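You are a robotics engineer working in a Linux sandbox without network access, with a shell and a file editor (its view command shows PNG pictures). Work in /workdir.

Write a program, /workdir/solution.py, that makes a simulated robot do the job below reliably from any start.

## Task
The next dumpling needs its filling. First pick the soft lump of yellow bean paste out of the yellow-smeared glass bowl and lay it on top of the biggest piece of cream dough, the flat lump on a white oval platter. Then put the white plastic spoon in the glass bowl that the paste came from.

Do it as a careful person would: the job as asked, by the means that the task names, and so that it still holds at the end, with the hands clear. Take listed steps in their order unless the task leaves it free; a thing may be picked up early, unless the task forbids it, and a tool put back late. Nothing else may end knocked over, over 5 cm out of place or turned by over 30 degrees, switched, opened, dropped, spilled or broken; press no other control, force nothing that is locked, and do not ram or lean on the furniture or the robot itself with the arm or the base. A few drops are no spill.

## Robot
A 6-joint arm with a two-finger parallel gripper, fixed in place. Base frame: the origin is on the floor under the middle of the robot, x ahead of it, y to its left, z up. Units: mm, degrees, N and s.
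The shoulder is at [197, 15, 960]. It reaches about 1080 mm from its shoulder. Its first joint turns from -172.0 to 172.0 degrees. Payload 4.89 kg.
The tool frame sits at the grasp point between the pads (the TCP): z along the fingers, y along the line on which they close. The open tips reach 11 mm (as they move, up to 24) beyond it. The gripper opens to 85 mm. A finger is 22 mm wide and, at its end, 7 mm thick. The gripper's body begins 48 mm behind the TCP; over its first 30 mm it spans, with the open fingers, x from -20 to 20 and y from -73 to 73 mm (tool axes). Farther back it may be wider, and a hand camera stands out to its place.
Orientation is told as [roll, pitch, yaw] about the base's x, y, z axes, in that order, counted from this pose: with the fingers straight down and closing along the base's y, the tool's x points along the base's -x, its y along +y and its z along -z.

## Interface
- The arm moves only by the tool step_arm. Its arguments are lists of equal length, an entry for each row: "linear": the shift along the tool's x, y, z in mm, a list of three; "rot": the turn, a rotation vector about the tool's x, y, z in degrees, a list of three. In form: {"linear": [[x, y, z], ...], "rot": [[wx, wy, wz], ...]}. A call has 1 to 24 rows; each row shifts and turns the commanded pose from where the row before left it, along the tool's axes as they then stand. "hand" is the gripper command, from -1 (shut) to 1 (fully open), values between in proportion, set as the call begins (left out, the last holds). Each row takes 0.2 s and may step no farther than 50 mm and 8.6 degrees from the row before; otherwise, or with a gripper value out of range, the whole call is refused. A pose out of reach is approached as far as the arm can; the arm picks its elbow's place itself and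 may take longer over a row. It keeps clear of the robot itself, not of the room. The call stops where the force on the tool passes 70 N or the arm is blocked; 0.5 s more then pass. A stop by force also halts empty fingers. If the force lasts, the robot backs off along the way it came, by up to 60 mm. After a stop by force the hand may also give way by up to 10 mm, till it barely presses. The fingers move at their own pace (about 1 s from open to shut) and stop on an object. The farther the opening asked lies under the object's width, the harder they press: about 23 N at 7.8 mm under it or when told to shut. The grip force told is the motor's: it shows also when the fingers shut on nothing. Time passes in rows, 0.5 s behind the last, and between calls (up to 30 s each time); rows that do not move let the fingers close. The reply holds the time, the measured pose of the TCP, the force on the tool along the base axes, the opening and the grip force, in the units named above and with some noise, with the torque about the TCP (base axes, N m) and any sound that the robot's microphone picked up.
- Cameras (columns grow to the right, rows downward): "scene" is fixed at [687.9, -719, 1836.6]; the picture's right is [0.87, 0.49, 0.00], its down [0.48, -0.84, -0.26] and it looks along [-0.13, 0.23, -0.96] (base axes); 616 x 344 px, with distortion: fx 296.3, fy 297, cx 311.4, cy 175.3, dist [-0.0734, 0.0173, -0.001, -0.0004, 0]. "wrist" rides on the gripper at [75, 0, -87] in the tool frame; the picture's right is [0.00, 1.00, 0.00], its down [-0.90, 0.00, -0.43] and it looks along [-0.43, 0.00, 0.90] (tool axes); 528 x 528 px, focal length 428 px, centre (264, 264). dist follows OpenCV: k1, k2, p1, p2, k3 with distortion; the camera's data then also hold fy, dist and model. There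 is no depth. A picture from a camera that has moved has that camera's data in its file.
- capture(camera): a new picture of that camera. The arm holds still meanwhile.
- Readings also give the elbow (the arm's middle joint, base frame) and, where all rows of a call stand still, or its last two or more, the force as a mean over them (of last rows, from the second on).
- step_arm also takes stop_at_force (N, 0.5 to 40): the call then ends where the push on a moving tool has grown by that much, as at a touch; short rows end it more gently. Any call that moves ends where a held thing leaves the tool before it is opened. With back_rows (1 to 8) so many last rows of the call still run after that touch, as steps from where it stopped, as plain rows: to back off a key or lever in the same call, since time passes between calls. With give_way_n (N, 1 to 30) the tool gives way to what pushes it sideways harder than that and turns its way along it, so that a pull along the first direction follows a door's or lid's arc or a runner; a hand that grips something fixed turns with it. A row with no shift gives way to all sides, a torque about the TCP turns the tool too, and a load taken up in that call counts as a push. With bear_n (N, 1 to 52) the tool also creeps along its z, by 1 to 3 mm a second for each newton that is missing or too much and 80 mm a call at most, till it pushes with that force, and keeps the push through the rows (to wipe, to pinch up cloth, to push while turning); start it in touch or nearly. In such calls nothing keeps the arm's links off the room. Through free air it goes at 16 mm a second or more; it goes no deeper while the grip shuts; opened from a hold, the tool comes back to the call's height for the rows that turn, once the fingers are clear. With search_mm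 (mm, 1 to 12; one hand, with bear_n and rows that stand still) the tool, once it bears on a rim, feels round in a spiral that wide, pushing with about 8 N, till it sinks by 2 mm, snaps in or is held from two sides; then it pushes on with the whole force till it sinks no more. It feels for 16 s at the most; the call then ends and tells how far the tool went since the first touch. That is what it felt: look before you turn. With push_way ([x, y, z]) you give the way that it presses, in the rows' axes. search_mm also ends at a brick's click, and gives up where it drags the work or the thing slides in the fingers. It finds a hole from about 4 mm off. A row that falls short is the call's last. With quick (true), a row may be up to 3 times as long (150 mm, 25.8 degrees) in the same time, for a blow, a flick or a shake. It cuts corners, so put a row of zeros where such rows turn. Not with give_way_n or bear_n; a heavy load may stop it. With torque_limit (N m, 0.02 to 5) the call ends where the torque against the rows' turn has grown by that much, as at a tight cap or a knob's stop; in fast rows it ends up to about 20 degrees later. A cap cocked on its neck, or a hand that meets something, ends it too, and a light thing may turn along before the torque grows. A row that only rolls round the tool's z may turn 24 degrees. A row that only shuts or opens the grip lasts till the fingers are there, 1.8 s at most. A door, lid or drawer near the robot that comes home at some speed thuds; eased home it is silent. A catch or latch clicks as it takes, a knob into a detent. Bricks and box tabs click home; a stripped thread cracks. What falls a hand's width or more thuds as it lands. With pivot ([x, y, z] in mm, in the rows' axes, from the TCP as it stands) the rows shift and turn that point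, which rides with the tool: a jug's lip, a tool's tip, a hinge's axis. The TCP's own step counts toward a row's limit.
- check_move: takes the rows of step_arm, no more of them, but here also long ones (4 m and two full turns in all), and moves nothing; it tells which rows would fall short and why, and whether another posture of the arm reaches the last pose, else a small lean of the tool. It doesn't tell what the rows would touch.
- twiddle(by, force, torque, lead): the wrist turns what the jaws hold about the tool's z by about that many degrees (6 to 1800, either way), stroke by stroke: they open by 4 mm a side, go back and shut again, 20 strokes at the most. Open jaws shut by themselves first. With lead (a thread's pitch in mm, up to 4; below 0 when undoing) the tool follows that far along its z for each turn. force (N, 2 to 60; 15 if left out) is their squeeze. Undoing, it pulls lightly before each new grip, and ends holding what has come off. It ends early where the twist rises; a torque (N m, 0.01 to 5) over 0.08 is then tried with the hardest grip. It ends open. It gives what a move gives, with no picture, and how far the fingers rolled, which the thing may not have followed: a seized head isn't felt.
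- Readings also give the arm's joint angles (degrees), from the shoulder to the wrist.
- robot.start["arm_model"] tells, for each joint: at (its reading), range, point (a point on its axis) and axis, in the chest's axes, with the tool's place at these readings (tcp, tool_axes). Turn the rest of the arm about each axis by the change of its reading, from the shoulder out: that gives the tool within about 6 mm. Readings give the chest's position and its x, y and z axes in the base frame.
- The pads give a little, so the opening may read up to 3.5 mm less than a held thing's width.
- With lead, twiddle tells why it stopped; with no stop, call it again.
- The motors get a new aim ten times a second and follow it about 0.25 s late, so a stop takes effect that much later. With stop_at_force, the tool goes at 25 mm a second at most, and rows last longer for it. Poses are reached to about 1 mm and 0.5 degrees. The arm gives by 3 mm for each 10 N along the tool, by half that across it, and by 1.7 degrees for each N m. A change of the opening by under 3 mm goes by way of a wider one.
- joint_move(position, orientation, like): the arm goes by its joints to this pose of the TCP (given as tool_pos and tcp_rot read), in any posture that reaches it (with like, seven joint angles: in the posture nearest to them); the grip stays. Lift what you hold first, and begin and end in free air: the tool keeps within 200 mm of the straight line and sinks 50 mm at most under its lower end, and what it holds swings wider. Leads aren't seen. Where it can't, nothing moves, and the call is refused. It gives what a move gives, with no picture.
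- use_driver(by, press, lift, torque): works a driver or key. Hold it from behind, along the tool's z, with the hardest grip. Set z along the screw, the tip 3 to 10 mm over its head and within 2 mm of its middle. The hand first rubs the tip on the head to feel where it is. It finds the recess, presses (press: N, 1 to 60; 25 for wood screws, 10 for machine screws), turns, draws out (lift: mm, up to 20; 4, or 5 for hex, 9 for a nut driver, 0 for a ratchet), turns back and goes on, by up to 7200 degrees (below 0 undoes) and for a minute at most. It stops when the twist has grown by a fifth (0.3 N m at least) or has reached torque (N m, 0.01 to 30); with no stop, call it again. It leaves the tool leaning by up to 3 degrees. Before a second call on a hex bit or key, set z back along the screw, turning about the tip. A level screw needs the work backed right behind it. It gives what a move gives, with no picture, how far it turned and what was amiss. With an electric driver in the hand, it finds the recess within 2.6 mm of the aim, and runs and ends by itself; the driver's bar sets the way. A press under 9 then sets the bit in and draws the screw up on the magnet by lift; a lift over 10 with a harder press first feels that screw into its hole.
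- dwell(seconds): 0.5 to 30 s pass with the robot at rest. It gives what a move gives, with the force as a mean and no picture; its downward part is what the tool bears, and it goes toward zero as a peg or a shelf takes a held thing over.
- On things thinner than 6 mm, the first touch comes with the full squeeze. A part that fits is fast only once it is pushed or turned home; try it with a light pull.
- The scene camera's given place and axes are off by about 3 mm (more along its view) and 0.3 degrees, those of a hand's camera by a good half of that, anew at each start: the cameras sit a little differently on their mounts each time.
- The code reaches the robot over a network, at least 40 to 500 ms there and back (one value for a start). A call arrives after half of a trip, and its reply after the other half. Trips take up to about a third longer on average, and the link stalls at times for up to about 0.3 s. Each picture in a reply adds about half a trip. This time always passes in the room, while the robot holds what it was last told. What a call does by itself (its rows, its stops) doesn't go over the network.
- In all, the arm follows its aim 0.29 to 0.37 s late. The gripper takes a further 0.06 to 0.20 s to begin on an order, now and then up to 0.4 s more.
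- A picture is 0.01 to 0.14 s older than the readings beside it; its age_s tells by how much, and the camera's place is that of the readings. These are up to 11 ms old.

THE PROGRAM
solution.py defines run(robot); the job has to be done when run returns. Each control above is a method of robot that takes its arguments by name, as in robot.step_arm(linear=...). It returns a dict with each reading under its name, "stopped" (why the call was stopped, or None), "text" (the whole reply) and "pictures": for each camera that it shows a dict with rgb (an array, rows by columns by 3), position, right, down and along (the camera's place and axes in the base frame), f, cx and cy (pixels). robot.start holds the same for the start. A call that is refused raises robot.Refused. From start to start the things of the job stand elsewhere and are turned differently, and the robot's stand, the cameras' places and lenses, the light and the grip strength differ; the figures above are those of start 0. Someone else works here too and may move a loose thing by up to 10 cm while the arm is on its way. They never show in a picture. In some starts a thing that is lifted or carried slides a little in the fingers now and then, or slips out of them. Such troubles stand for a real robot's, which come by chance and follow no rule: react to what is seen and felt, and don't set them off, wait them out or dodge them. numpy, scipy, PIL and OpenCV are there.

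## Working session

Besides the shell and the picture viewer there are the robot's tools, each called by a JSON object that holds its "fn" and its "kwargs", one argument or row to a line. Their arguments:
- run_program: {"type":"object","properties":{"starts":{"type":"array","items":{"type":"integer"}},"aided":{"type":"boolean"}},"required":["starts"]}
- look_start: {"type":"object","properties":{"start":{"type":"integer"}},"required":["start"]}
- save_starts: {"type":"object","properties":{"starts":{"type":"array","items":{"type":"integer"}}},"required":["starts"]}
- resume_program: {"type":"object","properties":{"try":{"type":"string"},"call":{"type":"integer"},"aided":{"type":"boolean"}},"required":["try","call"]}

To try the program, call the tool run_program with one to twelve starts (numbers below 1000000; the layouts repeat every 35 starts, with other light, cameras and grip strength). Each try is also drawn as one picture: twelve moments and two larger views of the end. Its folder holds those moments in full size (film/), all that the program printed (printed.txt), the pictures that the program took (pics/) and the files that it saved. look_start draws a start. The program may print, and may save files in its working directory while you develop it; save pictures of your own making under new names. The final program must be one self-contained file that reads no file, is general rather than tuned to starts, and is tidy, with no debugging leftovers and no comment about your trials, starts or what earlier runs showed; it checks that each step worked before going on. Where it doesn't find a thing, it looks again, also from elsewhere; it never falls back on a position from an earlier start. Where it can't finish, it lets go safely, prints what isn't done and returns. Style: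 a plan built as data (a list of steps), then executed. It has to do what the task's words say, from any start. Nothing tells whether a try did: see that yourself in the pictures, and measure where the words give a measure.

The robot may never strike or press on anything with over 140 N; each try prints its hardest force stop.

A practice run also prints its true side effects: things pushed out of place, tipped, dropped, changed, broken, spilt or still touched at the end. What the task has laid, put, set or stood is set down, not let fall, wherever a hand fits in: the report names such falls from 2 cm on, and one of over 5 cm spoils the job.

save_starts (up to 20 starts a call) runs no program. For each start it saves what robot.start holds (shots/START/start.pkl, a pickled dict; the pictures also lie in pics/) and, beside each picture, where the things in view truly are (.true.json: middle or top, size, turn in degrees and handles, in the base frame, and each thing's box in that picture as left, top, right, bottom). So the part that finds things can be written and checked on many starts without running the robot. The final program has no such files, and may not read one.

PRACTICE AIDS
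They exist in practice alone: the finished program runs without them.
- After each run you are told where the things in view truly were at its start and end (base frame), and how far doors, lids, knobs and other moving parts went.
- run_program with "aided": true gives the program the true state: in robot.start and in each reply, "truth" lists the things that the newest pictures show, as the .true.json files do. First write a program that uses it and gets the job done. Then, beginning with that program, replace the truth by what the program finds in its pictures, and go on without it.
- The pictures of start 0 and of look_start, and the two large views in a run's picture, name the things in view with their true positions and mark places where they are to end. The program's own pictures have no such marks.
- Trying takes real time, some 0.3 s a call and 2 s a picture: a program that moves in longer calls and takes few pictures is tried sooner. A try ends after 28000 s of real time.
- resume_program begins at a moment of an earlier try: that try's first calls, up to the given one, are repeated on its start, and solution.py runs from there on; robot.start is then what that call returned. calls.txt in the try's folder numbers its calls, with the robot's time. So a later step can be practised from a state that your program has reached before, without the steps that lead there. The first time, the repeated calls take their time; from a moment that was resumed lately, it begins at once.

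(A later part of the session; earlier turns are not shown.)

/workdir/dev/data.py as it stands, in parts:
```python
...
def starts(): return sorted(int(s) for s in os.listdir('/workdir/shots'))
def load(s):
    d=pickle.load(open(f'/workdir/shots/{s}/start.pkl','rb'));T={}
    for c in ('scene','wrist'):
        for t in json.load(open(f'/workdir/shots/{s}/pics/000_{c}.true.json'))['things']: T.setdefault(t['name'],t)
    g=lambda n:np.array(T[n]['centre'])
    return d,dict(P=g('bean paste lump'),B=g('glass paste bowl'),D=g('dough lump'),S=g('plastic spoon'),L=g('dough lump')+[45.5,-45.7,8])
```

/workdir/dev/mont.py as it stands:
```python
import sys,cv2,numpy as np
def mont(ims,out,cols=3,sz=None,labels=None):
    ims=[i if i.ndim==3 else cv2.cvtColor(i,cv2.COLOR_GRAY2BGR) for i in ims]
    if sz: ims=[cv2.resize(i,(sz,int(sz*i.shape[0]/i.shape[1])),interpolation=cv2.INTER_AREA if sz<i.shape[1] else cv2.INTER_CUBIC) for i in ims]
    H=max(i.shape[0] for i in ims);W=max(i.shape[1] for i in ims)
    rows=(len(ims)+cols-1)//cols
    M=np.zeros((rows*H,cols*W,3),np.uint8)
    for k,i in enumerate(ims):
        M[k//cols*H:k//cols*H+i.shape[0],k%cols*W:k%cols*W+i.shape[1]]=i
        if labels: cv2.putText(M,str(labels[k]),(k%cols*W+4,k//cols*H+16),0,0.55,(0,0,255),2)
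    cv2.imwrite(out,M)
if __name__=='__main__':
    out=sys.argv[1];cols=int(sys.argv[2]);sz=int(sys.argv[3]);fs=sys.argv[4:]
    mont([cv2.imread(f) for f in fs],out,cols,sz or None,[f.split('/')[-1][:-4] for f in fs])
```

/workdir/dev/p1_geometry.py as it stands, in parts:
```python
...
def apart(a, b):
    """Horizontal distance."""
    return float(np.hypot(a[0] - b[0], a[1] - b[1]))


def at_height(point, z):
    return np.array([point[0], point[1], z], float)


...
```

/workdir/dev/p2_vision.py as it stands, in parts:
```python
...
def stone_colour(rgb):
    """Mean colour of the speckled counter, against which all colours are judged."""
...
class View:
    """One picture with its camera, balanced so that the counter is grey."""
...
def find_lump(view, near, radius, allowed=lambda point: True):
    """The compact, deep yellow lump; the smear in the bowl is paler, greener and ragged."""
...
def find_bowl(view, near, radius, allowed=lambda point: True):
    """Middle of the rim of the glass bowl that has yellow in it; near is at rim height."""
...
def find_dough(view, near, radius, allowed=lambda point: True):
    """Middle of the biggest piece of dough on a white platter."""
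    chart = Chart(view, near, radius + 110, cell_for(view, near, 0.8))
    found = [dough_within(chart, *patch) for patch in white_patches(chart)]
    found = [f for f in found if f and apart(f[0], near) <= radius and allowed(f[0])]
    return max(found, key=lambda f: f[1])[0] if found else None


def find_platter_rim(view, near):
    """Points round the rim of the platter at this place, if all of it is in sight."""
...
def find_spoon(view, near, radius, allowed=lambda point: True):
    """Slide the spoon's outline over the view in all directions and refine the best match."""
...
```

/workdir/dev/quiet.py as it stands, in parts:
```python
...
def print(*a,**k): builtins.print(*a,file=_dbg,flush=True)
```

```bash
cd /workdir; ls dev; cat dev/p1_geometry.py
```

```text
aided.py
base.py
data.py
ev_scene.py
geo.py
mont.py
p1_geometry.py
p2_vision.py
quiet.py
show.py
"""Lay the bean paste on the big piece of dough, then put the spoon in the paste bowl.

The fixed camera gives rough places, the hand camera fine ones just before each
grip and release, and every last approach is guarded by touch. Units: mm, degrees.
"""
from collections import namedtuple
from itertools import product

import cv2
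import numpy as np
from scipy.spatial import cKDTree
from scipy.spatial.transform import Rotation

# Sizes of the things; heights count from the counter, whose own height is measured.
USUAL_COUNTER = 800.0
LUMP_MIDDLE = 5.5
DOUGH_MIDDLE, DOUGH_TOP = 12.0, 17.0
PLATTER_HEIGHT, PLATTER_AREA = 36.0, 63000.0
BOWL_RADIUS, BOWL_HEIGHT = 84.5, 64.0
BOWL_INSIDE = np.array([(0, 4.5), (29, 4.5), (38, 7.5), (48, 12), (57, 18.5), (65, 29),
                        (71.5, 40.5), (82, 64)])                        # radius, height
SPOON_SIDE = np.array([(-64.5, 2), (-62, 5.5), (-58, 9.2), (-50, 13.4), (-40, 15), (-31, 13.7),
                       (-23, 9.7), (-17, 5.2), (-9, 4.1), (9, 4.1), (30, 4.9), (55, 5.6),
                       (64.5, 4.2)])                                    # along, half width
SPOON_KEEL = np.array([(-64.5, -3), (-52, -8), (-40, -10), (-25, -7), (0, -2), (64.5, -2)])

UP = np.array([0.0, 0.0, 1.0])
CAMERA_AT = np.array([75.0, 0.0, -87.0])
CAMERA_TILT = 25.4

Pose = namedtuple("Pose", "at heading tilt")
Lump = namedtuple("Lump", "at outline")
Spoon = namedtuple("Spoon", "at heading tilt")


class Setback(Exception):
    """A step did not work out; the plan goes on from the step named, if one is."""

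    def __init__(self, reason, resume=None):
        super().__init__(reason)
        self.resume = resume


# ---------------------------------------------------------------- geometry

def wrap(angle):
    return (angle + 180.0) % 360.0 - 180.0


def direction(heading, rise=0.0):
    """Unit vectors for compass headings and angles of rise."""
    h, r = np.broadcast_arrays(np.radians(heading), np.radians(rise))
    return np.stack([np.cos(h) * np.cos(r), np.sin(h) * np.cos(r), np.sin(r)], -1)


def heading_of(vector):
    return np.degrees(np.arctan2(vector[1], vector[0]))


def apart(a, b):
    """Horizontal distance."""
    return float(np.hypot(a[0] - b[0], a[1] - b[1]))


def at_height(point, z):
    return np.array([point[0], point[1], z], float)


def axes_of(heading, tilt):
    """Tool axes as columns: fingers down, then swung by tilt toward the heading."""
    return np.stack([-direction(heading, tilt), direction(heading + 90),
                     direction(heading, tilt - 90)], -1)


def to_world(pose, points):
    return pose.at + np.asarray(points, float) @ axes_of(pose.heading, pose.tilt).T


def to_tool(pose, points):
    return (points - pose.at) @ axes_of(pose.heading, pose.tilt)


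def shifted(pose, by):
    return pose._replace(at=pose.at + by)


def backed(pose, distance):
    """The pose drawn back along the fingers."""
    return pose._replace(at=to_world(pose, [0, 0, -distance]))


def tip_reach(opening):
    """How far the fingertips stand beyond the TCP; they swing on links."""
    return 0.945 * np.sqrt(57.15 ** 2 - (opening / 2 - 4.9) ** 2) - 29.6


def tips_height(pose, opening):
    return to_world(pose, [[x, 0, tip_reach(opening)] for x in (-11, 11)])[:, 2].min()


def finger_points(opening):
    """Points of the finger on the tool's +y side, with its linkage."""
    inner, tip, knuckle = opening / 2, tip_reach(opening), 58 + 0.18 * opening
    back = np.array([(11, inner + 7.5, tip), (11, inner + 8, tip - 14), (13, inner + 14, tip - 32),
                     (19, inner + 24, tip - 46), (19, knuckle, -62), (19, knuckle, -74)])
    levels = np.concatenate([np.linspace(a, b, 4) for a, b in zip(back, back[1:])])
    return np.array([(side * x, across, z) for x, y, z in levels for side in (-1, 0, 1)
                     for across in np.linspace(inner, y, 3)])


def hand_points(opening):
    """Points of the whole hand in the tool frame: fingers, body, side box and camera."""
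    finger = finger_points(opening)
    body = [39 * direction(a) + [0, 0, z] for a in range(0, 360, 15) for z in range(-150, -59, 10)]
    boxes = [list(product(*np.linspace(low, high, 5).T)) for low, high in
             (((-56, -21, -118), (-30, 21, -74)), ((60, -15, -116), (91, 15, -80)))]
    return np.concatenate([finger, finger * [1, -1, 1], body, *boxes])


def spoon_points(spoon, local):
    """Places (along, across, up) of the spoon in the base frame; poses may be arrays."""
    axes = np.stack([direction(spoon.heading, spoon.tilt), direction(spoon.heading + 90),
                     direction(spoon.heading, spoon.tilt + 90)], -2)
    return np.asarray(spoon.at)[..., None, :] + np.asarray(local, float) @ axes


def spoon_outline(count):
    """Points round the spoon and their outward normals, in its own axes."""
    along, half = SPOON_SIDE.T
    side = np.stack([along, half, np.interp(along, [-40, -17], [-2, 0])], 1)
    loop = np.concatenate([side, side[::-1] * [1, -1, 1], side[:1]])
    steps = np.linalg.norm(np.diff(loop, axis=0), axis=1)
    run = np.concatenate([[0], np.cumsum(steps)])
    marks = (np.arange(count) * run[-1] / count - steps[-1] / 2) % run[-1]
    points = np.stack([np.interp(marks, run, column) for column in loop.T], 1)
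    tangents = np.roll(points, -1, 0) - np.roll(points, 1, 0)
    normals = np.cross(UP, tangents)
    return points, normals / np.linalg.norm(normals, axis=1, keepdims=True)


def crossing(eyes, points):
    """Where two lines of sight meet, and by how much they miss each other."""
    rays = [(p - e) / np.linalg.norm(p - e) for e, p in zip(eyes, points)]
    s, t = np.linalg.lstsq(np.stack([rays[0], -rays[1]], 1), eyes[1] - eyes[0], rcond=None)[0]
    a, b = eyes[0] + s * rays[0], eyes[1] + t * rays[1]
    return (a + b) / 2, float(np.linalg.norm(a - b))
```

```bash
cd /workdir; cat dev/p2_vision.py; cat dev/ev_scene.py; cat dev/data.py
```

```text
# ---------------------------------------------------------------- seeing

def blur(image, sigma):
    return cv2.GaussianBlur(image, (0, 0), sigma) if sigma > 0.3 else image


def disc(radius):
    size = 2 * max(1, round(radius)) + 1
    return cv2.getStructuringElement(cv2.MORPH_ELLIPSE, (size, size))


def opened(mask, radius):
    return cv2.morphologyEx(mask.astype(np.uint8), cv2.MORPH_OPEN, disc(radius))


def outlines(mask):
    return cv2.findContours(mask.astype(np.uint8), cv2.RETR_EXTERNAL, cv2.CHAIN_APPROX_NONE)[0]


def filled(shape, contour):
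    return cv2.drawContours(np.zeros(shape, np.uint8), [contour], 0, 1, -1) > 0


def stone_colour(rgb):
    """Mean colour of the speckled counter, against which all colours are judged."""
    rgb = rgb.astype(np.float32) + 4
    grey, smooth = np.log(rgb[..., 1]), blur(rgb, 3)
    speckle = cv2.medianBlur(np.abs(blur(grey, 0.7) - blur(grey, 3)), 5)
    speckle = cv2.erode(blur(speckle, 2), disc(4))
    plain = (smooth.min(2) > 0.65 * smooth.max(2)) & (smooth[..., 1] > 0.6 * np.median(rgb))
    stone = smooth[plain & (speckle >= np.percentile(speckle[plain], 75))]
    return np.median(stone / stone[:, 1:2], 0)


def channels(rgb):
    """Log brightness, and red and blue relative to green."""
    logs = np.log(np.maximum(rgb, 1))
    return logs[..., 1], logs[..., 0] - logs[..., 1], logs[..., 2] - logs[..., 1]


class View:
    """One picture with its camera, balanced so that the counter is grey."""

    def __init__(self, picture, stone):
        self.picture = picture
        self.eye = np.array(picture["position"], float)
        self.axes = np.array([picture[k] for k in ("right", "down", "along")], float).T
        raw = picture["rgb"]
        rgb = (raw.astype(np.float32) + 4) / stone.astype(np.float32)
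        burnt_yellow = (raw[..., 0] > 245) & (raw[..., 2] < 180)
        rgb[..., 0] = np.where(burnt_yellow, np.maximum(rgb[..., 0], 1.1 * rgb[..., 1]), rgb[..., 0])
        self.rgb = rgb
        self.clear = np.ones(raw.shape[:2], np.float32)

    def project(self, points):
        local = (np.asarray(points, float) - self.eye) @ self.axes
        depth = np.maximum(local[..., 2], 1.0)
        x, y = (np.clip(local[..., k] / depth, -1.6, 1.6) for k in (0, 1))
        k1, k2, p1, p2, k3 = self.picture.get("dist", np.zeros(5))
        r2 = x * x + y * y
        gain = 1 + r2 * (k1 + r2 * (k2 + r2 * k3))
        x, y = (x * gain + 2 * p1 * x * y + p2 * (r2 + 2 * x * x),
                y * gain + 2 * p2 * x * y + p1 * (r2 + 2 * y * y))
        f = self.picture["f"]
        return np.stack([f * x + self.picture["cx"] - 0.5,
                         self.picture.get("fy", f) * y + self.picture["cy"] - 0.5],
                        -1).astype(np.float32)

    def hide(self, points, margin=3):
        """Leave out the part of the picture that these points cover."""
        hull = cv2.convexHull(np.round(self.project(points)).astype(np.int32))
        self.clear[cv2.dilate(filled(self.clear.shape, hull).astype(np.uint8), disc(margin)) > 0] = 0

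    def pixel_size(self, point):
        return np.linalg.norm(point - self.eye) / self.picture["f"]

    def sample(self, points, image):
        """Values of the image at a table of points, and which of them are in sight."""
        where = self.project(points)
        return (cv2.remap(image, where, None, cv2.INTER_LINEAR, borderMode=cv2.BORDER_REPLICATE),
                cv2.remap(self.clear, where, None, cv2.INTER_LINEAR) > 0.99)


class Chart:
    """A square of a level plane, as the view shows it, seen from straight above."""

    def __init__(self, view, centre, half, cell):
        self.cell = cell
        self.corner = np.array(centre, float) - [half, half, 0]
        count = int(2 * half / cell) + 1
        points = self.place(np.stack(np.meshgrid(np.arange(count), np.arange(count)), -1))
        image = blur(view.rgb, 0.4 * cell / view.pixel_size(np.array(centre, float)))
        self.rgb, self.seen = view.sample(points, image)

    def place(self, cells):
        cells = np.asarray(cells, float)
        return self.corner + np.insert(cells * self.cell, 2, 0, axis=-1)

    def colours(self, smoothing=0.0):
        return channels(blur(self.rgb, smoothing / self.cell))


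def cell_for(view, point, finest):
    return float(np.clip(0.5 * view.pixel_size(point), finest, 2.0))


def find_lump(view, near, radius, allowed=lambda point: True):
    """The compact, deep yellow lump; the smear in the bowl is paler, greener and ragged."""
    chart = Chart(view, near, radius + 25, cell_for(view, near, 0.5))
    _, red, blue = chart.colours(0.7)
    best, best_rank = None, 0.0
    for least_red in (-0.03, 0.035, 0.07):
        yellow = chart.seen & (blue < -0.42) & (red > least_red) & (red < 0.6)
        for contour in outlines(opened(yellow, 2.5 / chart.cell)):
            area = (cv2.contourArea(contour) + len(contour) / 2) * chart.cell ** 2
            if not 220 < area < 1100:
                continue
            short, long = sorted(np.add(cv2.minAreaRect(contour)[1], 1) * chart.cell)
            inside = filled(yellow.shape, contour)
            depth, warmth = -np.percentile(blue[inside], 25), np.median(red[inside])
            at = chart.place(np.argwhere(inside).mean(0)[::-1])
            if (short < 11 or long > 50 or area < 0.6 * short * long or depth < 0.52
                    or warmth < 0.055 or apart(at, near) > radius or not allowed(at)):
                continue
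            around = (cv2.dilate(inside.astype(np.uint8), disc(10 / chart.cell)) > 0) & ~inside
            alone = 1 - np.mean(blue[around] < -0.35)
            rank = (min(depth, 0.75) + 4 * min(warmth, 0.11) + 0.5 * alone
                    + 0.3 * min(area / 500, 1) - 0.2 * apart(at, near) / radius)
            if rank > best_rank + 0.03:
                best, best_rank = Lump(at, chart.place(contour[:, 0])), rank
    return best


def find_bowl(view, near, radius, allowed=lambda point: True):
    """Middle of the rim of the glass bowl that has yellow in it; near is at rim height."""
    chart = Chart(view, near, radius + BOWL_RADIUS + 10, cell_for(view, near, 1.0))
    light = chart.colours(max(0.9, 0.3 * view.pixel_size(near)))[0]
    _, red, blue = chart.colours(2.0)
    seen = cv2.erode(chart.seen.astype(np.uint8), disc(3)).astype(np.float32)
    slope = np.stack(np.gradient(light, chart.cell)[::-1])
    slope *= seen / (np.hypot(*slope) + 0.02)
    span = int(BOWL_RADIUS / chart.cell) + 3
    offsets = np.stack(np.meshgrid(*[np.arange(-span, span + 1) * chart.cell] * 2))
    distance = np.maximum(np.hypot(*offsets), 1e-6)
    ring = np.clip(1 - np.abs(distance - BOWL_RADIUS - 0.5) / (1.5 * chart.cell), 0, 1)
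    ring, inside = ring / ring.sum(), (distance < BOWL_RADIUS) / np.sum(distance < BOWL_RADIUS)

    def gather(image, kernel):
        return cv2.filter2D(image.astype(np.float32), -1, kernel, borderType=cv2.BORDER_CONSTANT)

    votes = -sum(gather(s, ring * o / distance) for s, o in zip(slope, offsets))
    score = votes / np.sqrt(np.maximum(gather(seen, ring), 0.45))
    score[gather(seen * (blue < -0.2) * (red > -0.05) * (red < 0.12), inside) < 0.04] = 0
    row, column = np.unravel_index(np.argmax(score), score.shape)
    at = chart.place([column, row])
    return at if score[row, column] > 0.27 and apart(at, near) <= radius and allowed(at) else None


def white_patches(chart):
    """Convex outlines of the large bluish-white surfaces, each with its own mask."""
    light, red, blue = chart.colours(1.5)
    white = chart.seen & (red - blue < -0.17) & (red - blue > -0.42) & (red > -0.17)
    if not white.any():
        return []
    white &= light > np.percentile(light[white], 70) - 0.45
    white = cv2.morphologyEx(opened(white, 3 / chart.cell), cv2.MORPH_CLOSE, disc(3 / chart.cell))
    return [(cv2.convexHull(c), filled(white.shape, c) & (white > 0)) for c in outlines(white)
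            if cv2.contourArea(c) * chart.cell ** 2 > 4000]


def dough_within(chart, hull, white):
    """Middle and inner radius of the widest cream patch on this platter, or None."""
    light, red, blue = (c - np.median(c[white]) for c in chart.colours(0.8))
    inside = cv2.erode(filled(white.shape, hull).astype(np.uint8), disc(4 / chart.cell)) > 0
    cream = inside & chart.seen & (red - blue > 0.075) & (red > 0.02) & (light > -0.55)
    for gap in outlines(inside & ~cream) + cv2.findContours(
            cream.astype(np.uint8), cv2.RETR_LIST, cv2.CHAIN_APPROX_NONE)[0]:
        if cv2.contourArea(gap) * chart.cell ** 2 < 120:
            cream |= filled(cream.shape, gap)
    depth = cv2.distanceTransform(cream.astype(np.uint8), cv2.DIST_L2, 5) * chart.cell
    if not 16 < depth.max() < 33:
        return None
    labels = cv2.connectedComponents((depth > 0.75 * depth.max()).astype(np.uint8))[1]
    core = labels == labels.flat[np.argmax(depth)]
    return chart.place(np.argwhere(core).mean(0)[::-1]), depth.max()


def find_dough(view, near, radius, allowed=lambda point: True):
    """Middle of the biggest piece of dough on a white platter."""
    chart = Chart(view, near, radius + 110, cell_for(view, near, 0.8))
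    found = [dough_within(chart, *patch) for patch in white_patches(chart)]
    found = [f for f in found if f and apart(f[0], near) <= radius and allowed(f[0])]
    return max(found, key=lambda f: f[1])[0] if found else None


def find_platter_rim(view, near):
    """Points round the rim of the platter at this place, if all of it is in sight."""
    chart = Chart(view, near, 330, 2.0)
    for hull, _ in white_patches(chart):
        whole = 0.75 < cv2.contourArea(hull) * chart.cell ** 2 / PLATTER_AREA < 1.25
        if whole and cv2.pointPolygonTest(hull, [330 / chart.cell] * 2, False) > 0:
            return chart.place(outlines(filled(chart.seen.shape, hull))[0][:, 0])
    return None


def spoon_edge(inner, outer):
    """How much a step of colour looks like the spoon's edge: it is whiter than the counter
    and the glass, and warmer than the platter."""
    (light_a, red_a, blue_a), (light_b, red_b, blue_b) = inner, outer
    whiter = (light_a + blue_a - light_b - blue_b) / 0.16
    warmer = (red_a - blue_a - red_b + blue_b) / 0.08
    tint = np.exp(-((red_a - blue_a + 0.145) / 0.11) ** 4)
    return np.tanh(np.maximum(whiter, np.minimum(warmer, 4 + 2 * whiter))) * tint


def fit_spoon(views, start, spread):
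    """Fit the spoon's outline to the views; spread is that of x, y, z, heading and tilt."""
    points, normals = spoon_outline(80)
    random = np.random.default_rng(0)
    first, spread = np.array([*start.at, start.heading, start.tilt]), np.array(spread, float)
    mean, scatter = first, np.diag(spread ** 2)
    for width in (3.0, 2.0, 1.2):
        gaps = [max(width, view.pixel_size(start.at)) for view in views]
        images = [blur(v.rgb, 0.45 * g / v.pixel_size(start.at)) for v, g in zip(views, gaps)]
        for _ in range(6):
            tries = random.multivariate_normal(mean, scatter, 300)
            poses = Spoon(tries[:, :3], tries[:, 3], tries[:, 4])
            scores = []
            for view, image, gap in zip(views, images, gaps):
                inner, seen_in = view.sample(spoon_points(poses, points - gap * normals), image)
                outer, seen_out = view.sample(spoon_points(poses, points + gap * normals), image)
                seen = seen_in & seen_out
                edge = spoon_edge(channels(inner), channels(outer))
                scores.append((edge * seen).sum(1) / np.maximum(seen.sum(1), 0.6 * len(points)))
            rank = np.mean(scores, 0) - 0.002 * (((tries - first) / spread) ** 2).sum(1)
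            best = np.argsort(-rank)[:30]
            mean = tries[best].mean(0)
            scatter = 1.3 * np.cov(tries[best].T) + np.diag((0.02 * spread) ** 2)
    return Spoon(mean[:3], wrap(mean[3]), mean[4]), float(np.min(scores, 0)[best[0]])


def find_spoon(view, near, radius, allowed=lambda point: True):
    """Slide the spoon's outline over the view in all directions and refine the best match."""
    pad = 60
    chart = Chart(view, near, radius + 75, 1.6)
    colours = np.stack(chart.colours(1.3))
    edges = []
    for heading in range(0, 360, 15):
        step = np.round(direction(heading)[:2] * 2.2).astype(int)
        inner, outer = (np.roll(colours, tuple(s * step), (2, 1)) for s in (1, -1))
        edge = np.where(chart.seen, spoon_edge(inner, outer), 0.3).astype(np.float32)
        edges.append(np.pad(edge, pad))
    points, normals = spoon_outline(40)
    size, matches = len(chart.seen), []
    for heading, tilt in product(range(0, 360, 4), (0.0, 14.0)):
        outline = spoon_points(Spoon(near, heading, tilt), points) - view.eye
        cells = (view.eye + outline * (near[2] - view.eye[2]) / outline[:, 2:] - near) / chart.cell
        cells = np.clip(np.round(cells).astype(int), -pad, pad) + pad
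        ways = np.round((heading_of(normals.T) + heading) / 15).astype(int) % len(edges)
        total = sum(edges[w][y:y + size, x:x + size] for (x, y, _), w in zip(cells, ways))
        _, peak, _, cell = cv2.minMaxLoc(total)
        matches.append((peak, Spoon(chart.place(cell), heading, tilt)))
    rough = max(matches, key=lambda match: match[0])[1]
    spoon, score = fit_spoon([view], rough, (4, 4, 8, 3, 6))
    return spoon if score > 0.55 and apart(spoon.at, near) <= radius and allowed(spoon.at) else None


def counter_height(views, near):
    """The level at which the counter's speckles coincide in two views, or None."""
    def likeness(z, cell):
        charts = [Chart(view, at_height(near, z), 110, cell) for view in views]
        both = charts[0].seen & charts[1].seen
        a, b = ((c.colours()[0] - c.colours(4 * cell)[0]).clip(-0.2, 0.2)[both] for c in charts)
        return float(a @ b / (np.linalg.norm(a) * np.linalg.norm(b) + 1e-9))

    rough = max(near[2] + np.arange(-80.0, 81, 8), key=lambda z: likeness(z, 2.5))
    fine = max(rough + np.arange(-6, 6.1, 0.5), key=lambda z: likeness(z, 1.0))
    return fine if likeness(fine, 1.0) > 0.25 else None


import sys,time; sys.path.insert(0,'/workdir/dev')
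exec(open('/workdir/dev/p1_geometry.py').read()+open('/workdir/dev/p2_vision.py').read())
from data import starts,load
np.set_printoptions(precision=1,suppress=True,linewidth=200)
E={k:[] for k in 'PBDLS'};tm={k:0 for k in 'PBDLS'}
ok=lambda p:np.hypot(p[0]-60,p[1])<1120
for s in starts():
    d,T=load(s);p=d['pictures']['scene'];v=View(p,stone_colour(p['rgb']))
    c=v.eye+v.axes[:,2]*(800-v.eye[2])/v.axes[2,2]
    for k,fn in (('P',lambda:find_lump(v,at_height(c,805.5),800,ok)),('B',lambda:find_bowl(v,at_height(c,864),800,ok)),('D',lambda:find_dough(v,at_height(c,812),800,ok)),('L',lambda:find_platter_rim(v,at_height(T['D'],836))),('S',lambda:find_spoon(v,at_height(T['D'],820),250))):
        if k not in sys.argv[1]: continue
        t=time.time();r=fn();tm[k]+=time.time()-t
        if r is None: print(s,k,'none');continue
        at=r.at if hasattr(r,'at') else r.mean(0) if k=='L' else r
        e=apart(at,T[k]);E[k].append(e)
        if e>15: print(s,k,'off',at,T[k])
for k in E:
    if E[k]: print(k,len(E[k]),np.percentile(E[k],[50,90,100]),'time',round(tm[k]/len(starts()),2))
import pickle,json,os,numpy as np
def starts(): return sorted(int(s) for s in os.listdir('/workdir/shots'))
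def load(s):
    d=pickle.load(open(f'/workdir/shots/{s}/start.pkl','rb'));T={}
    for c in ('scene','wrist'):
        for t in json.load(open(f'/workdir/shots/{s}/pics/000_{c}.true.json'))['things']: T.setdefault(t['name'],t)
    g=lambda n:np.array(T[n]['centre'])
    return d,dict(P=g('bean paste lump'),B=g('glass paste bowl'),D=g('dough lump'),S=g('plastic spoon'),L=g('dough lump')+[45.5,-45.7,8])
```

```bash
cd /workdir; cat dev/aided.py; cat dev/quiet.py; cat dev/show.py; cat dev/geo.py
```

```text
import numpy as np, cv2, pickle
from scipy.spatial.transform import Rotation
FLIP = np.diag([-1.0, 1.0, -1.0]); UP=np.array([0,0,1.0])
def axes_of(rpy): return Rotation.from_euler("xyz", rpy, degrees=True).as_matrix() @ FLIP
def unit(h): return np.array([np.cos(np.radians(h)), np.sin(np.radians(h)), 0.0])
def wrap(a): return (a+180)%360-180
def azim(p): return np.degrees(np.arctan2(p[1],p[0]-60))
def reachable(p, rpy, limit=803):
    R=axes_of(rpy); z=R[:,2]; W=p-242*z-[60,0,960]
    q1=np.arctan2(W[1],W[0])-np.arcsin(133/np.hypot(*W[:2])); n=np.array([-np.sin(q1),np.cos(q1),0])
    a5=np.cross(z,n); a5/=np.linalg.norm(a5)
    q6=np.degrees(np.arctan2(np.cross(-a5,R[:,0])@z,-a5@R[:,0]))
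    return np.linalg.norm(W-100*a5-133*n)<limit and abs(q6)<150
def tip(w): return 11+0.945*(np.sqrt(57.15**2-(w/2-4.9)**2)-43.0)
def hand_points(w):
    t=tip(w); P=[]
    prof=[(w/2+7.5,t,11),(w/2+8,t-14,11),(w/2+14,t-32,13),(w/2+24,t-46,19),(58+w*0.18,-62,19),(58+w*.18,-72,19)]
    for (y0,z0,x0),(y1,z1,x1) in zip(prof,prof[1:]):
        for a in np.linspace(0,1,5):
            y,z,x=y0+a*(y1-y0),z0+a*(z1-z0),x0+a*(x1-x0)
            for sx in(-1,0,1):
                for yy in np.linspace(min(w/2,y),y,3):
                    P+= [(sx*x,yy,z),(sx*x,-yy,z)]
    for z in np.arange(-60,-160,-8):
        for a in np.arange(0,360,15): P.append(unit(a)*39+[0,0,z])
    for lo,hi in (((-56,-21,-118),(-30,21,-74)),((60,-15,-116),(91,15,-80))):
        P+=list(np.stack(np.meshgrid(*[np.linspace(l,h,5) for l,h in zip(lo,hi)]),-1).reshape(-1,3))
    return np.array(P,float)
WALL=np.array([(0,3),(29,3),(39,6.5),(49,11),(58,17.5),(66,28.5),(72.5,40),(83,63)],float)
WALLP=np.concatenate([np.linspace(a,b,8) for a,b in zip(WALL,WALL[1:])])
def bowl_gap(pts,B,z0):
    q=np.stack([np.hypot(*(pts[:,:2]-B[:2]).T),pts[:,2]-z0],1)
    q=q[(q[:,0]<130)&(q[:,1]<110)]
    return np.linalg.norm(q[:,None]-WALLP,axis=2).min() if len(q) else 45
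class Arm:
    def __init__(s, robot):
        s.r=robot; s.last=robot.start; s.log=[]; s.sync(); s.seen={}; s.note(robot.start,'start')
    def note(s,r,tag):
        T=r['truth']
        for t in T:
            n=t['name']
            if n in('bean paste lump','dough lump','plastic spoon','glass paste bowl') or (n=='oval platter' and t['centre'][0]<930):
                if n in s.seen and np.linalg.norm(np.subtract(t['centre'],s.seen[n]['centre']))>4: print('   CHANGE',tag,n,s.seen[n]['centre'],'->',t['centre'],t.get('yaw'),t.get('tilt'),'tcp',s.last['tool_pos'])
                s.seen[n]=t
    def sync(s):
        s.p=np.array(s.last['tool_pos'],float); s.rpy=np.array(s.last['tcp_rot'],float); a=azim(s.p); s.rpy[2]=a+wrap(s.rpy[2]-a)
    def go(s,p,rpy=None,step=40,**kw):
        p=np.asarray(p,float); rpy=s.rpy.copy() if rpy is None else np.array(rpy,float); a=azim(p); rpy[2]=a+wrap(rpy[2]-a)
        n=max(1,int(np.ceil(max(np.linalg.norm(p-s.p)/step,np.linalg.norm(rpy-s.rpy)/8))))
        ps=np.linspace(s.p,p,n+1); Rs=[axes_of(x) for x in np.linspace(s.rpy,rpy,n+1)]
        lin=[(Rs[k].T@(ps[k+1]-ps[k])).tolist() for k in range(n)]+[[0,0,0]]*2
        rot=[Rotation.from_matrix(Rs[k].T@Rs[k+1]).as_rotvec(degrees=True).tolist() for k in range(n)]+[[0,0,0]]*2
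        for k in range(0,len(lin),24):
            s.last=s.r.step_arm(linear=lin[k:k+24],rot=rot[k:k+24],**kw)
            if s.last['stopped']: break
        s.p,s.rpy=p,rpy
        err=np.linalg.norm(p-s.last['tool_pos'])
        if s.last['stopped'] or err>4: s.sync()
        print('go',np.round(p,1),np.round(rpy),'->',s.last['tool_pos'],'w',s.last['grip_width'],s.last['grip_force'],'t',s.last['time_s'],(s.last['stopped'] or '')[:110], [l for l in s.last['text'].split('\n') if 'sound' in l])
        return s.last['stopped']
    def hand(s,mm):
        s.last=s.r.step_arm(linear=[[0,0,0]],rot=[[0,0,0]],hand=float(np.clip(mm/42.5-1,-1,1)))
        print('hand',round(mm,1),s.last['grip_width'],s.last['grip_force'],s.last['stopped'])
    def cap(s,tag,cam='wrist'):
        r=s.r.capture(camera=cam); s.note(r,tag)
        s.log.append(dict(tag=tag,pic=r['pictures'][cam],truth=dict(s.seen),width=s.last['grip_width'],p=s.last['tool_pos'],rpy=s.last['tcp_rot']))
    def c(s,n): return np.array(s.seen[n]['centre'],float)
    def view(s,T,dist,side=0,row=230,heading=None,tilt0=-5):
        h=azim(T) if heading is None else heading
        for tilt in range(tilt0,45,3):
            rpy=[0,-tilt,h]; R=axes_of(rpy)
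            d=np.array([-0.43,0,0.903])+(row-264)/428*np.array([-0.903,0,-0.43]); d/=np.linalg.norm(d)
            p=T-R@(d*dist+[75,side,-87])
            if reachable(p,rpy): break
        return s.go(p,rpy)
PA,DO,SP,BO='bean paste lump','dough lump','plastic spoon','glass paste bowl'
def paste(a):
    a.view(a.c(PA),290,side=30); a.cap('P1'); a.view(a.c(PA),290,side=-30); a.cap('P2')
    for it in range(3):
        P=a.c(PA); B=a.c(BO); C=np.array(a.seen[PA]['corners'])[:,:2]-P[:2]
        e=np.linalg.svd(C)[2][0]; ax=np.degrees(np.arctan2(e[1],e[0]))
        best=None
        for off in range(-180,180,10):
            h=ax+off; mis=abs(wrap(2*off))/2
            wid=np.hypot(20*np.cos(np.radians(mis)),34*np.sin(np.radians(mis))); op=wid+12; H=hand_points(op)
            for tilt in range(-30,31,5):
                rpy=[0,-tilt,h]; R=axes_of(rpy)
                p=P-R[:,2]*(tip(wid-4)-3); p[2]+=801.5-(p[2]+R[2,2]*tip(wid-4)-11*abs(R[2,0]))
                if not(reachable(p,rpy) and reachable(p-R[:,2]*60,rpy)): continue
                cost=mis*0.4+abs(tilt)*1.0+abs(wrap(h-azim(P)))*0.03
                if best and cost>best[0]: continue
                g=min(bowl_gap((H-[0,0,b])@R.T+p,B,800) for b in(0,15,30,50))
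                cost+=8*max(0,12-g)
                if best is None or cost<best[0]: best=(cost,p,rpy,wid,op,g,mis)
        _,p,rpy,wid,op,g,mis=best; z=axes_of(rpy)[:,2]; print('PLAN',rpy,'mis',mis,'gap',g)
        a.hand(op); a.go(p-z*60,rpy); a.cap('P3')
        if np.linalg.norm(a.c(PA)-P)<4: break
    a.go(p-z*12,step=5,stop_at_force=3); a.go(p+[0,0,-5],step=2,stop_at_force=2.5); a.go(a.p+[0,0,2],step=2); a.cap('P4')
    lowz=a.p[2]; a.hand(wid*0.8); a.cap('P5')
    a.go(a.p-z*55,step=12); a.cap('Pheld')
    off=a.c(PA)-a.p
    D=a.c(DO); R=axes_of(rpy)
    q=np.array([D[0],D[1],lowz+70])+R[:,0]*[1,1,0]*-25
    a.go(q,step=25); a.cap('D1'); a.go(q+R[:,1]*30+[0,0,15],step=25); a.cap('D2')
    D=a.c(DO); off=a.c(PA)-a.p
    a.go([D[0]-off[0],D[1]-off[1],lowz+40],step=15); a.cap('D3')
    a.go([D[0]-off[0],D[1]-off[1],lowz+17],step=3,stop_at_force=1.5); a.cap('D4')
    a.hand(wid+5); a.go(a.p-z*70,step=12); a.cap('Dlaid')
def spoon(a):
    a.hand(28)
    a.view(a.c(SP),280,side=35); a.cap('S1'); a.view(a.c(SP),280,side=-35); a.cap('S2')
    for it in range(3):
        S=a.c(SP); s=a.seen[SP]; h=s['yaw']+180; u=unit(h)*np.cos(np.radians(s['tilt']))+UP*np.sin(np.radians(s['tilt']))
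        B=a.c(BO); hb=azim(B)
        for tb in range(14,40,2):
            rb=[0,-tb,hb]; zb=axes_of(rb)[:,2]; Gb=B+unit(hb)*18+[0,0,2]
            if reachable(Gb-zb*19,rb) and reachable(Gb-zb*19+[0,0,65],rb,810): break
        rpy=[0,-min(tb,26),h]; z=axes_of(rpy)[:,2]; G=S+u*8+[0,0,2]
        a.go(G-z*80,rpy); a.cap('S3')
        if np.linalg.norm(a.c(SP)-S)<4: break
    a.go(G-z*12,step=4,stop_at_force=2.5); a.go(a.p-z*2,step=2); a.cap('S4')
    a.hand(0); a.go(a.p+u*3+[0,0,15],step=6); a.go(a.p+[0,0,60],step=20); a.cap('Sheld'); a.cap('scene2','scene')
    a.view(a.c(BO),260,side=-50,row=220,tilt0=12); a.cap('B1')
    a.view(a.c(BO),240,side=0,row=220,tilt0=12); a.cap('B2')
    B=a.c(BO); Gb=B+unit(hb)*17+[0,0,2]
    a.go(Gb-zb*19+[0,0,65],rb,step=25); a.cap('B3')
    a.go(Gb-zb*19+[0,0,-5],step=4,stop_at_force=1.5); a.cap('B4')
    a.hand(22); a.go(a.p-zb*80,step=15); a.cap('B5')
    a.view(a.c(BO),270); a.cap('B6')
def run(robot):
    a=Arm(robot)
    try:
        paste(a); spoon(a)
        a.view(a.c(DO),300); a.cap('End'); a.cap('scene3','scene')
    finally: pickle.dump(a.log,open('log.pkl','wb'))
import builtins
_dbg=open('debug.txt','w')
def print(*a,**k): builtins.print(*a,file=_dbg,flush=True)
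import sys,pickle,glob
sys.path.insert(0,'/workdir/dev')
from mont import mont
out,cols,sz,tags=sys.argv[1],int(sys.argv[2]),int(sys.argv[3]),sys.argv[4].split(',')
ims=[];lab=[]
for r in sys.argv[5:]:
    for k,l in enumerate(pickle.load(open(f'{r}/log.pkl','rb'))):
        if l['tag'] in tags or tags==['all']: ims.append(l['pic']['rgb'][:,:,::-1].copy());lab.append(r.split('start')[-1]+' '+str(k)+' '+l['tag'])
mont(ims,out,cols,sz,lab)
import numpy as np, cv2, pickle, json
def project(pic, pts):
    d=np.asarray(pts,float)-pic['position']
    z=d@pic['along']; x=d@pic['right']/z; y=d@pic['down']/z
    if 'dist' in pic:
        k1,k2,p1,p2,k3=pic['dist']; r2=x*x+y*y; g=1+r2*(k1+r2*(k2+r2*k3))
        x,y=x*g+2*p1*x*y+p2*(r2+2*x*x), y*g+p1*(r2+2*y*y)+2*p2*x*y
    return np.stack([pic['f']*x+pic['cx'],pic.get('fy',pic['f'])*y+pic['cy']],-1)
def ortho(pic,c,z,half,res,img=None):
    g=np.arange(-half,half+1e-6,res)
    X,Y=np.meshgrid(c[0]+g,c[1]+g,indexing='ij')
    Z=z(X,Y) if callable(z) else np.full_like(X,z)
    uv=project(pic,np.stack([X,Y,Z],-1)).astype(np.float32)
    return cv2.remap(pic['rgb'] if img is None else img,uv[...,0]-OFF,uv[...,1]-OFF,cv2.INTER_LINEAR)
OFF=0.0
def ray(pic,uv):
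    d=pic['along']+(uv[0]-pic['cx'])/pic['f']*pic['right']+(uv[1]-pic['cy'])/pic['f']*pic['down']
    return d/np.linalg.norm(d)
def tri(pics,uvs):
    A=np.zeros((3,3));b=np.zeros(3)
    for p,uv in zip(pics,uvs):
        d=ray(p,uv);M=np.eye(3)-np.outer(d,d);A+=M;b+=M@p['position']
    return np.linalg.solve(A,b)
```

```bash
cd /workdir; kill -- -$(cat /tmp/bash_jobs.1000/84332aacd94b/pid); sleep 1
cat > dev/ev_scene.py <<'EOF'
import sys,time; sys.path.insert(0,'/workdir/dev')
exec(open('/workdir/dev/p1_geometry.py').read()+open('/workdir/dev/p2_vision.py').read())
from data import starts,load
np.set_printoptions(precision=1,suppress=True,linewidth=200)
E={k:[] for k in 'PBDLS'};tm={k:0 for k in 'PBDLS'}
ok=lambda p:np.hypot(p[0]-60,p[1])<1120
SS=[int(a) for a in sys.argv[2:]] or starts()
for s in SS:
    d,T=load(s);p=d['pictures']['scene'];v=View(p,stone_colour(p['rgb']))
    c=v.eye+v.axes[:,2]*(800-v.eye[2])/v.axes[2,2]
    for k,fn in (('P',lambda:find_lump(v,at_height(c,805.5),800,ok)),('B',lambda:find_bowl(v,at_height(c,864),800,ok)),('D',lambda:find_dough(v,at_height(c,812),800,ok)),('L',lambda:find_platter_rim(v,at_height(T['D'],836))),('S',lambda:find_spoon(v,at_height(T['D'],820),250))):
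        if k not in sys.argv[1]: continue
        t=time.time();r=fn();tm[k]+=time.time()-t
        if r is None: print(s,k,'none',flush=True);continue
        at=r.at if hasattr(r,'at') else r.mean(0) if k=='L' else r
        e=apart(at,T[k]);E[k].append(e)
        if e>15: print(s,k,'off',at,T[k],flush=True)
for k in E:
    if E[k]: print(k,len(E[k]),np.percentile(E[k],[50,90,100]),'time',round(tm[k]/len(SS),2))
EOF
timeout 300 python3 dev/ev_scene.py PBDLS 0 1 2
```

```text
P 3 [4.  4.9 5.1] time 1.56
B 3 [4.5 5.8 6.1] time 2.82
D 3 [5.5 6.1 6.3] time 1.15
L 3 [4.7 6.6 7.1] time 0.03
S 3 [3.5 5.5 6. ] time 2.04
```

```bash
cd /workdir; export OMP_NUM_THREADS=1 OPENBLAS_NUM_THREADS=1; (nohup python3 dev/ev_scene.py PBDLS $(seq 0 57) > /tmp/ev_a.txt 2>&1 &) ; (nohup python3 dev/ev_scene.py PBDLS $(seq 58 114) > /tmp/ev_b.txt 2>&1 &); sleep 500; cat /tmp/ev_a.txt /tmp/ev_b.txt
```

```text
44 P none
P 57 [ 4.8  8.5 13.5] time 0.68
B 58 [ 4.6  8.  13.5] time 2.26
D 58 [ 5.3  8.9 11.6] time 0.82
L 58 [ 5.1  7.4 11.5] time 0.03
S 58 [ 5.3  7.7 12.3] time 1.47
P 57 [ 5.2  9.  13.9] time 0.78
B 57 [ 5.   9.2 13.9] time 2.22
D 57 [ 5.6  9.3 12.9] time 0.87
L 57 [ 5.4  9.1 10.7] time 0.02
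S 57 [ 5.   9.  13.5] time 1.5
```

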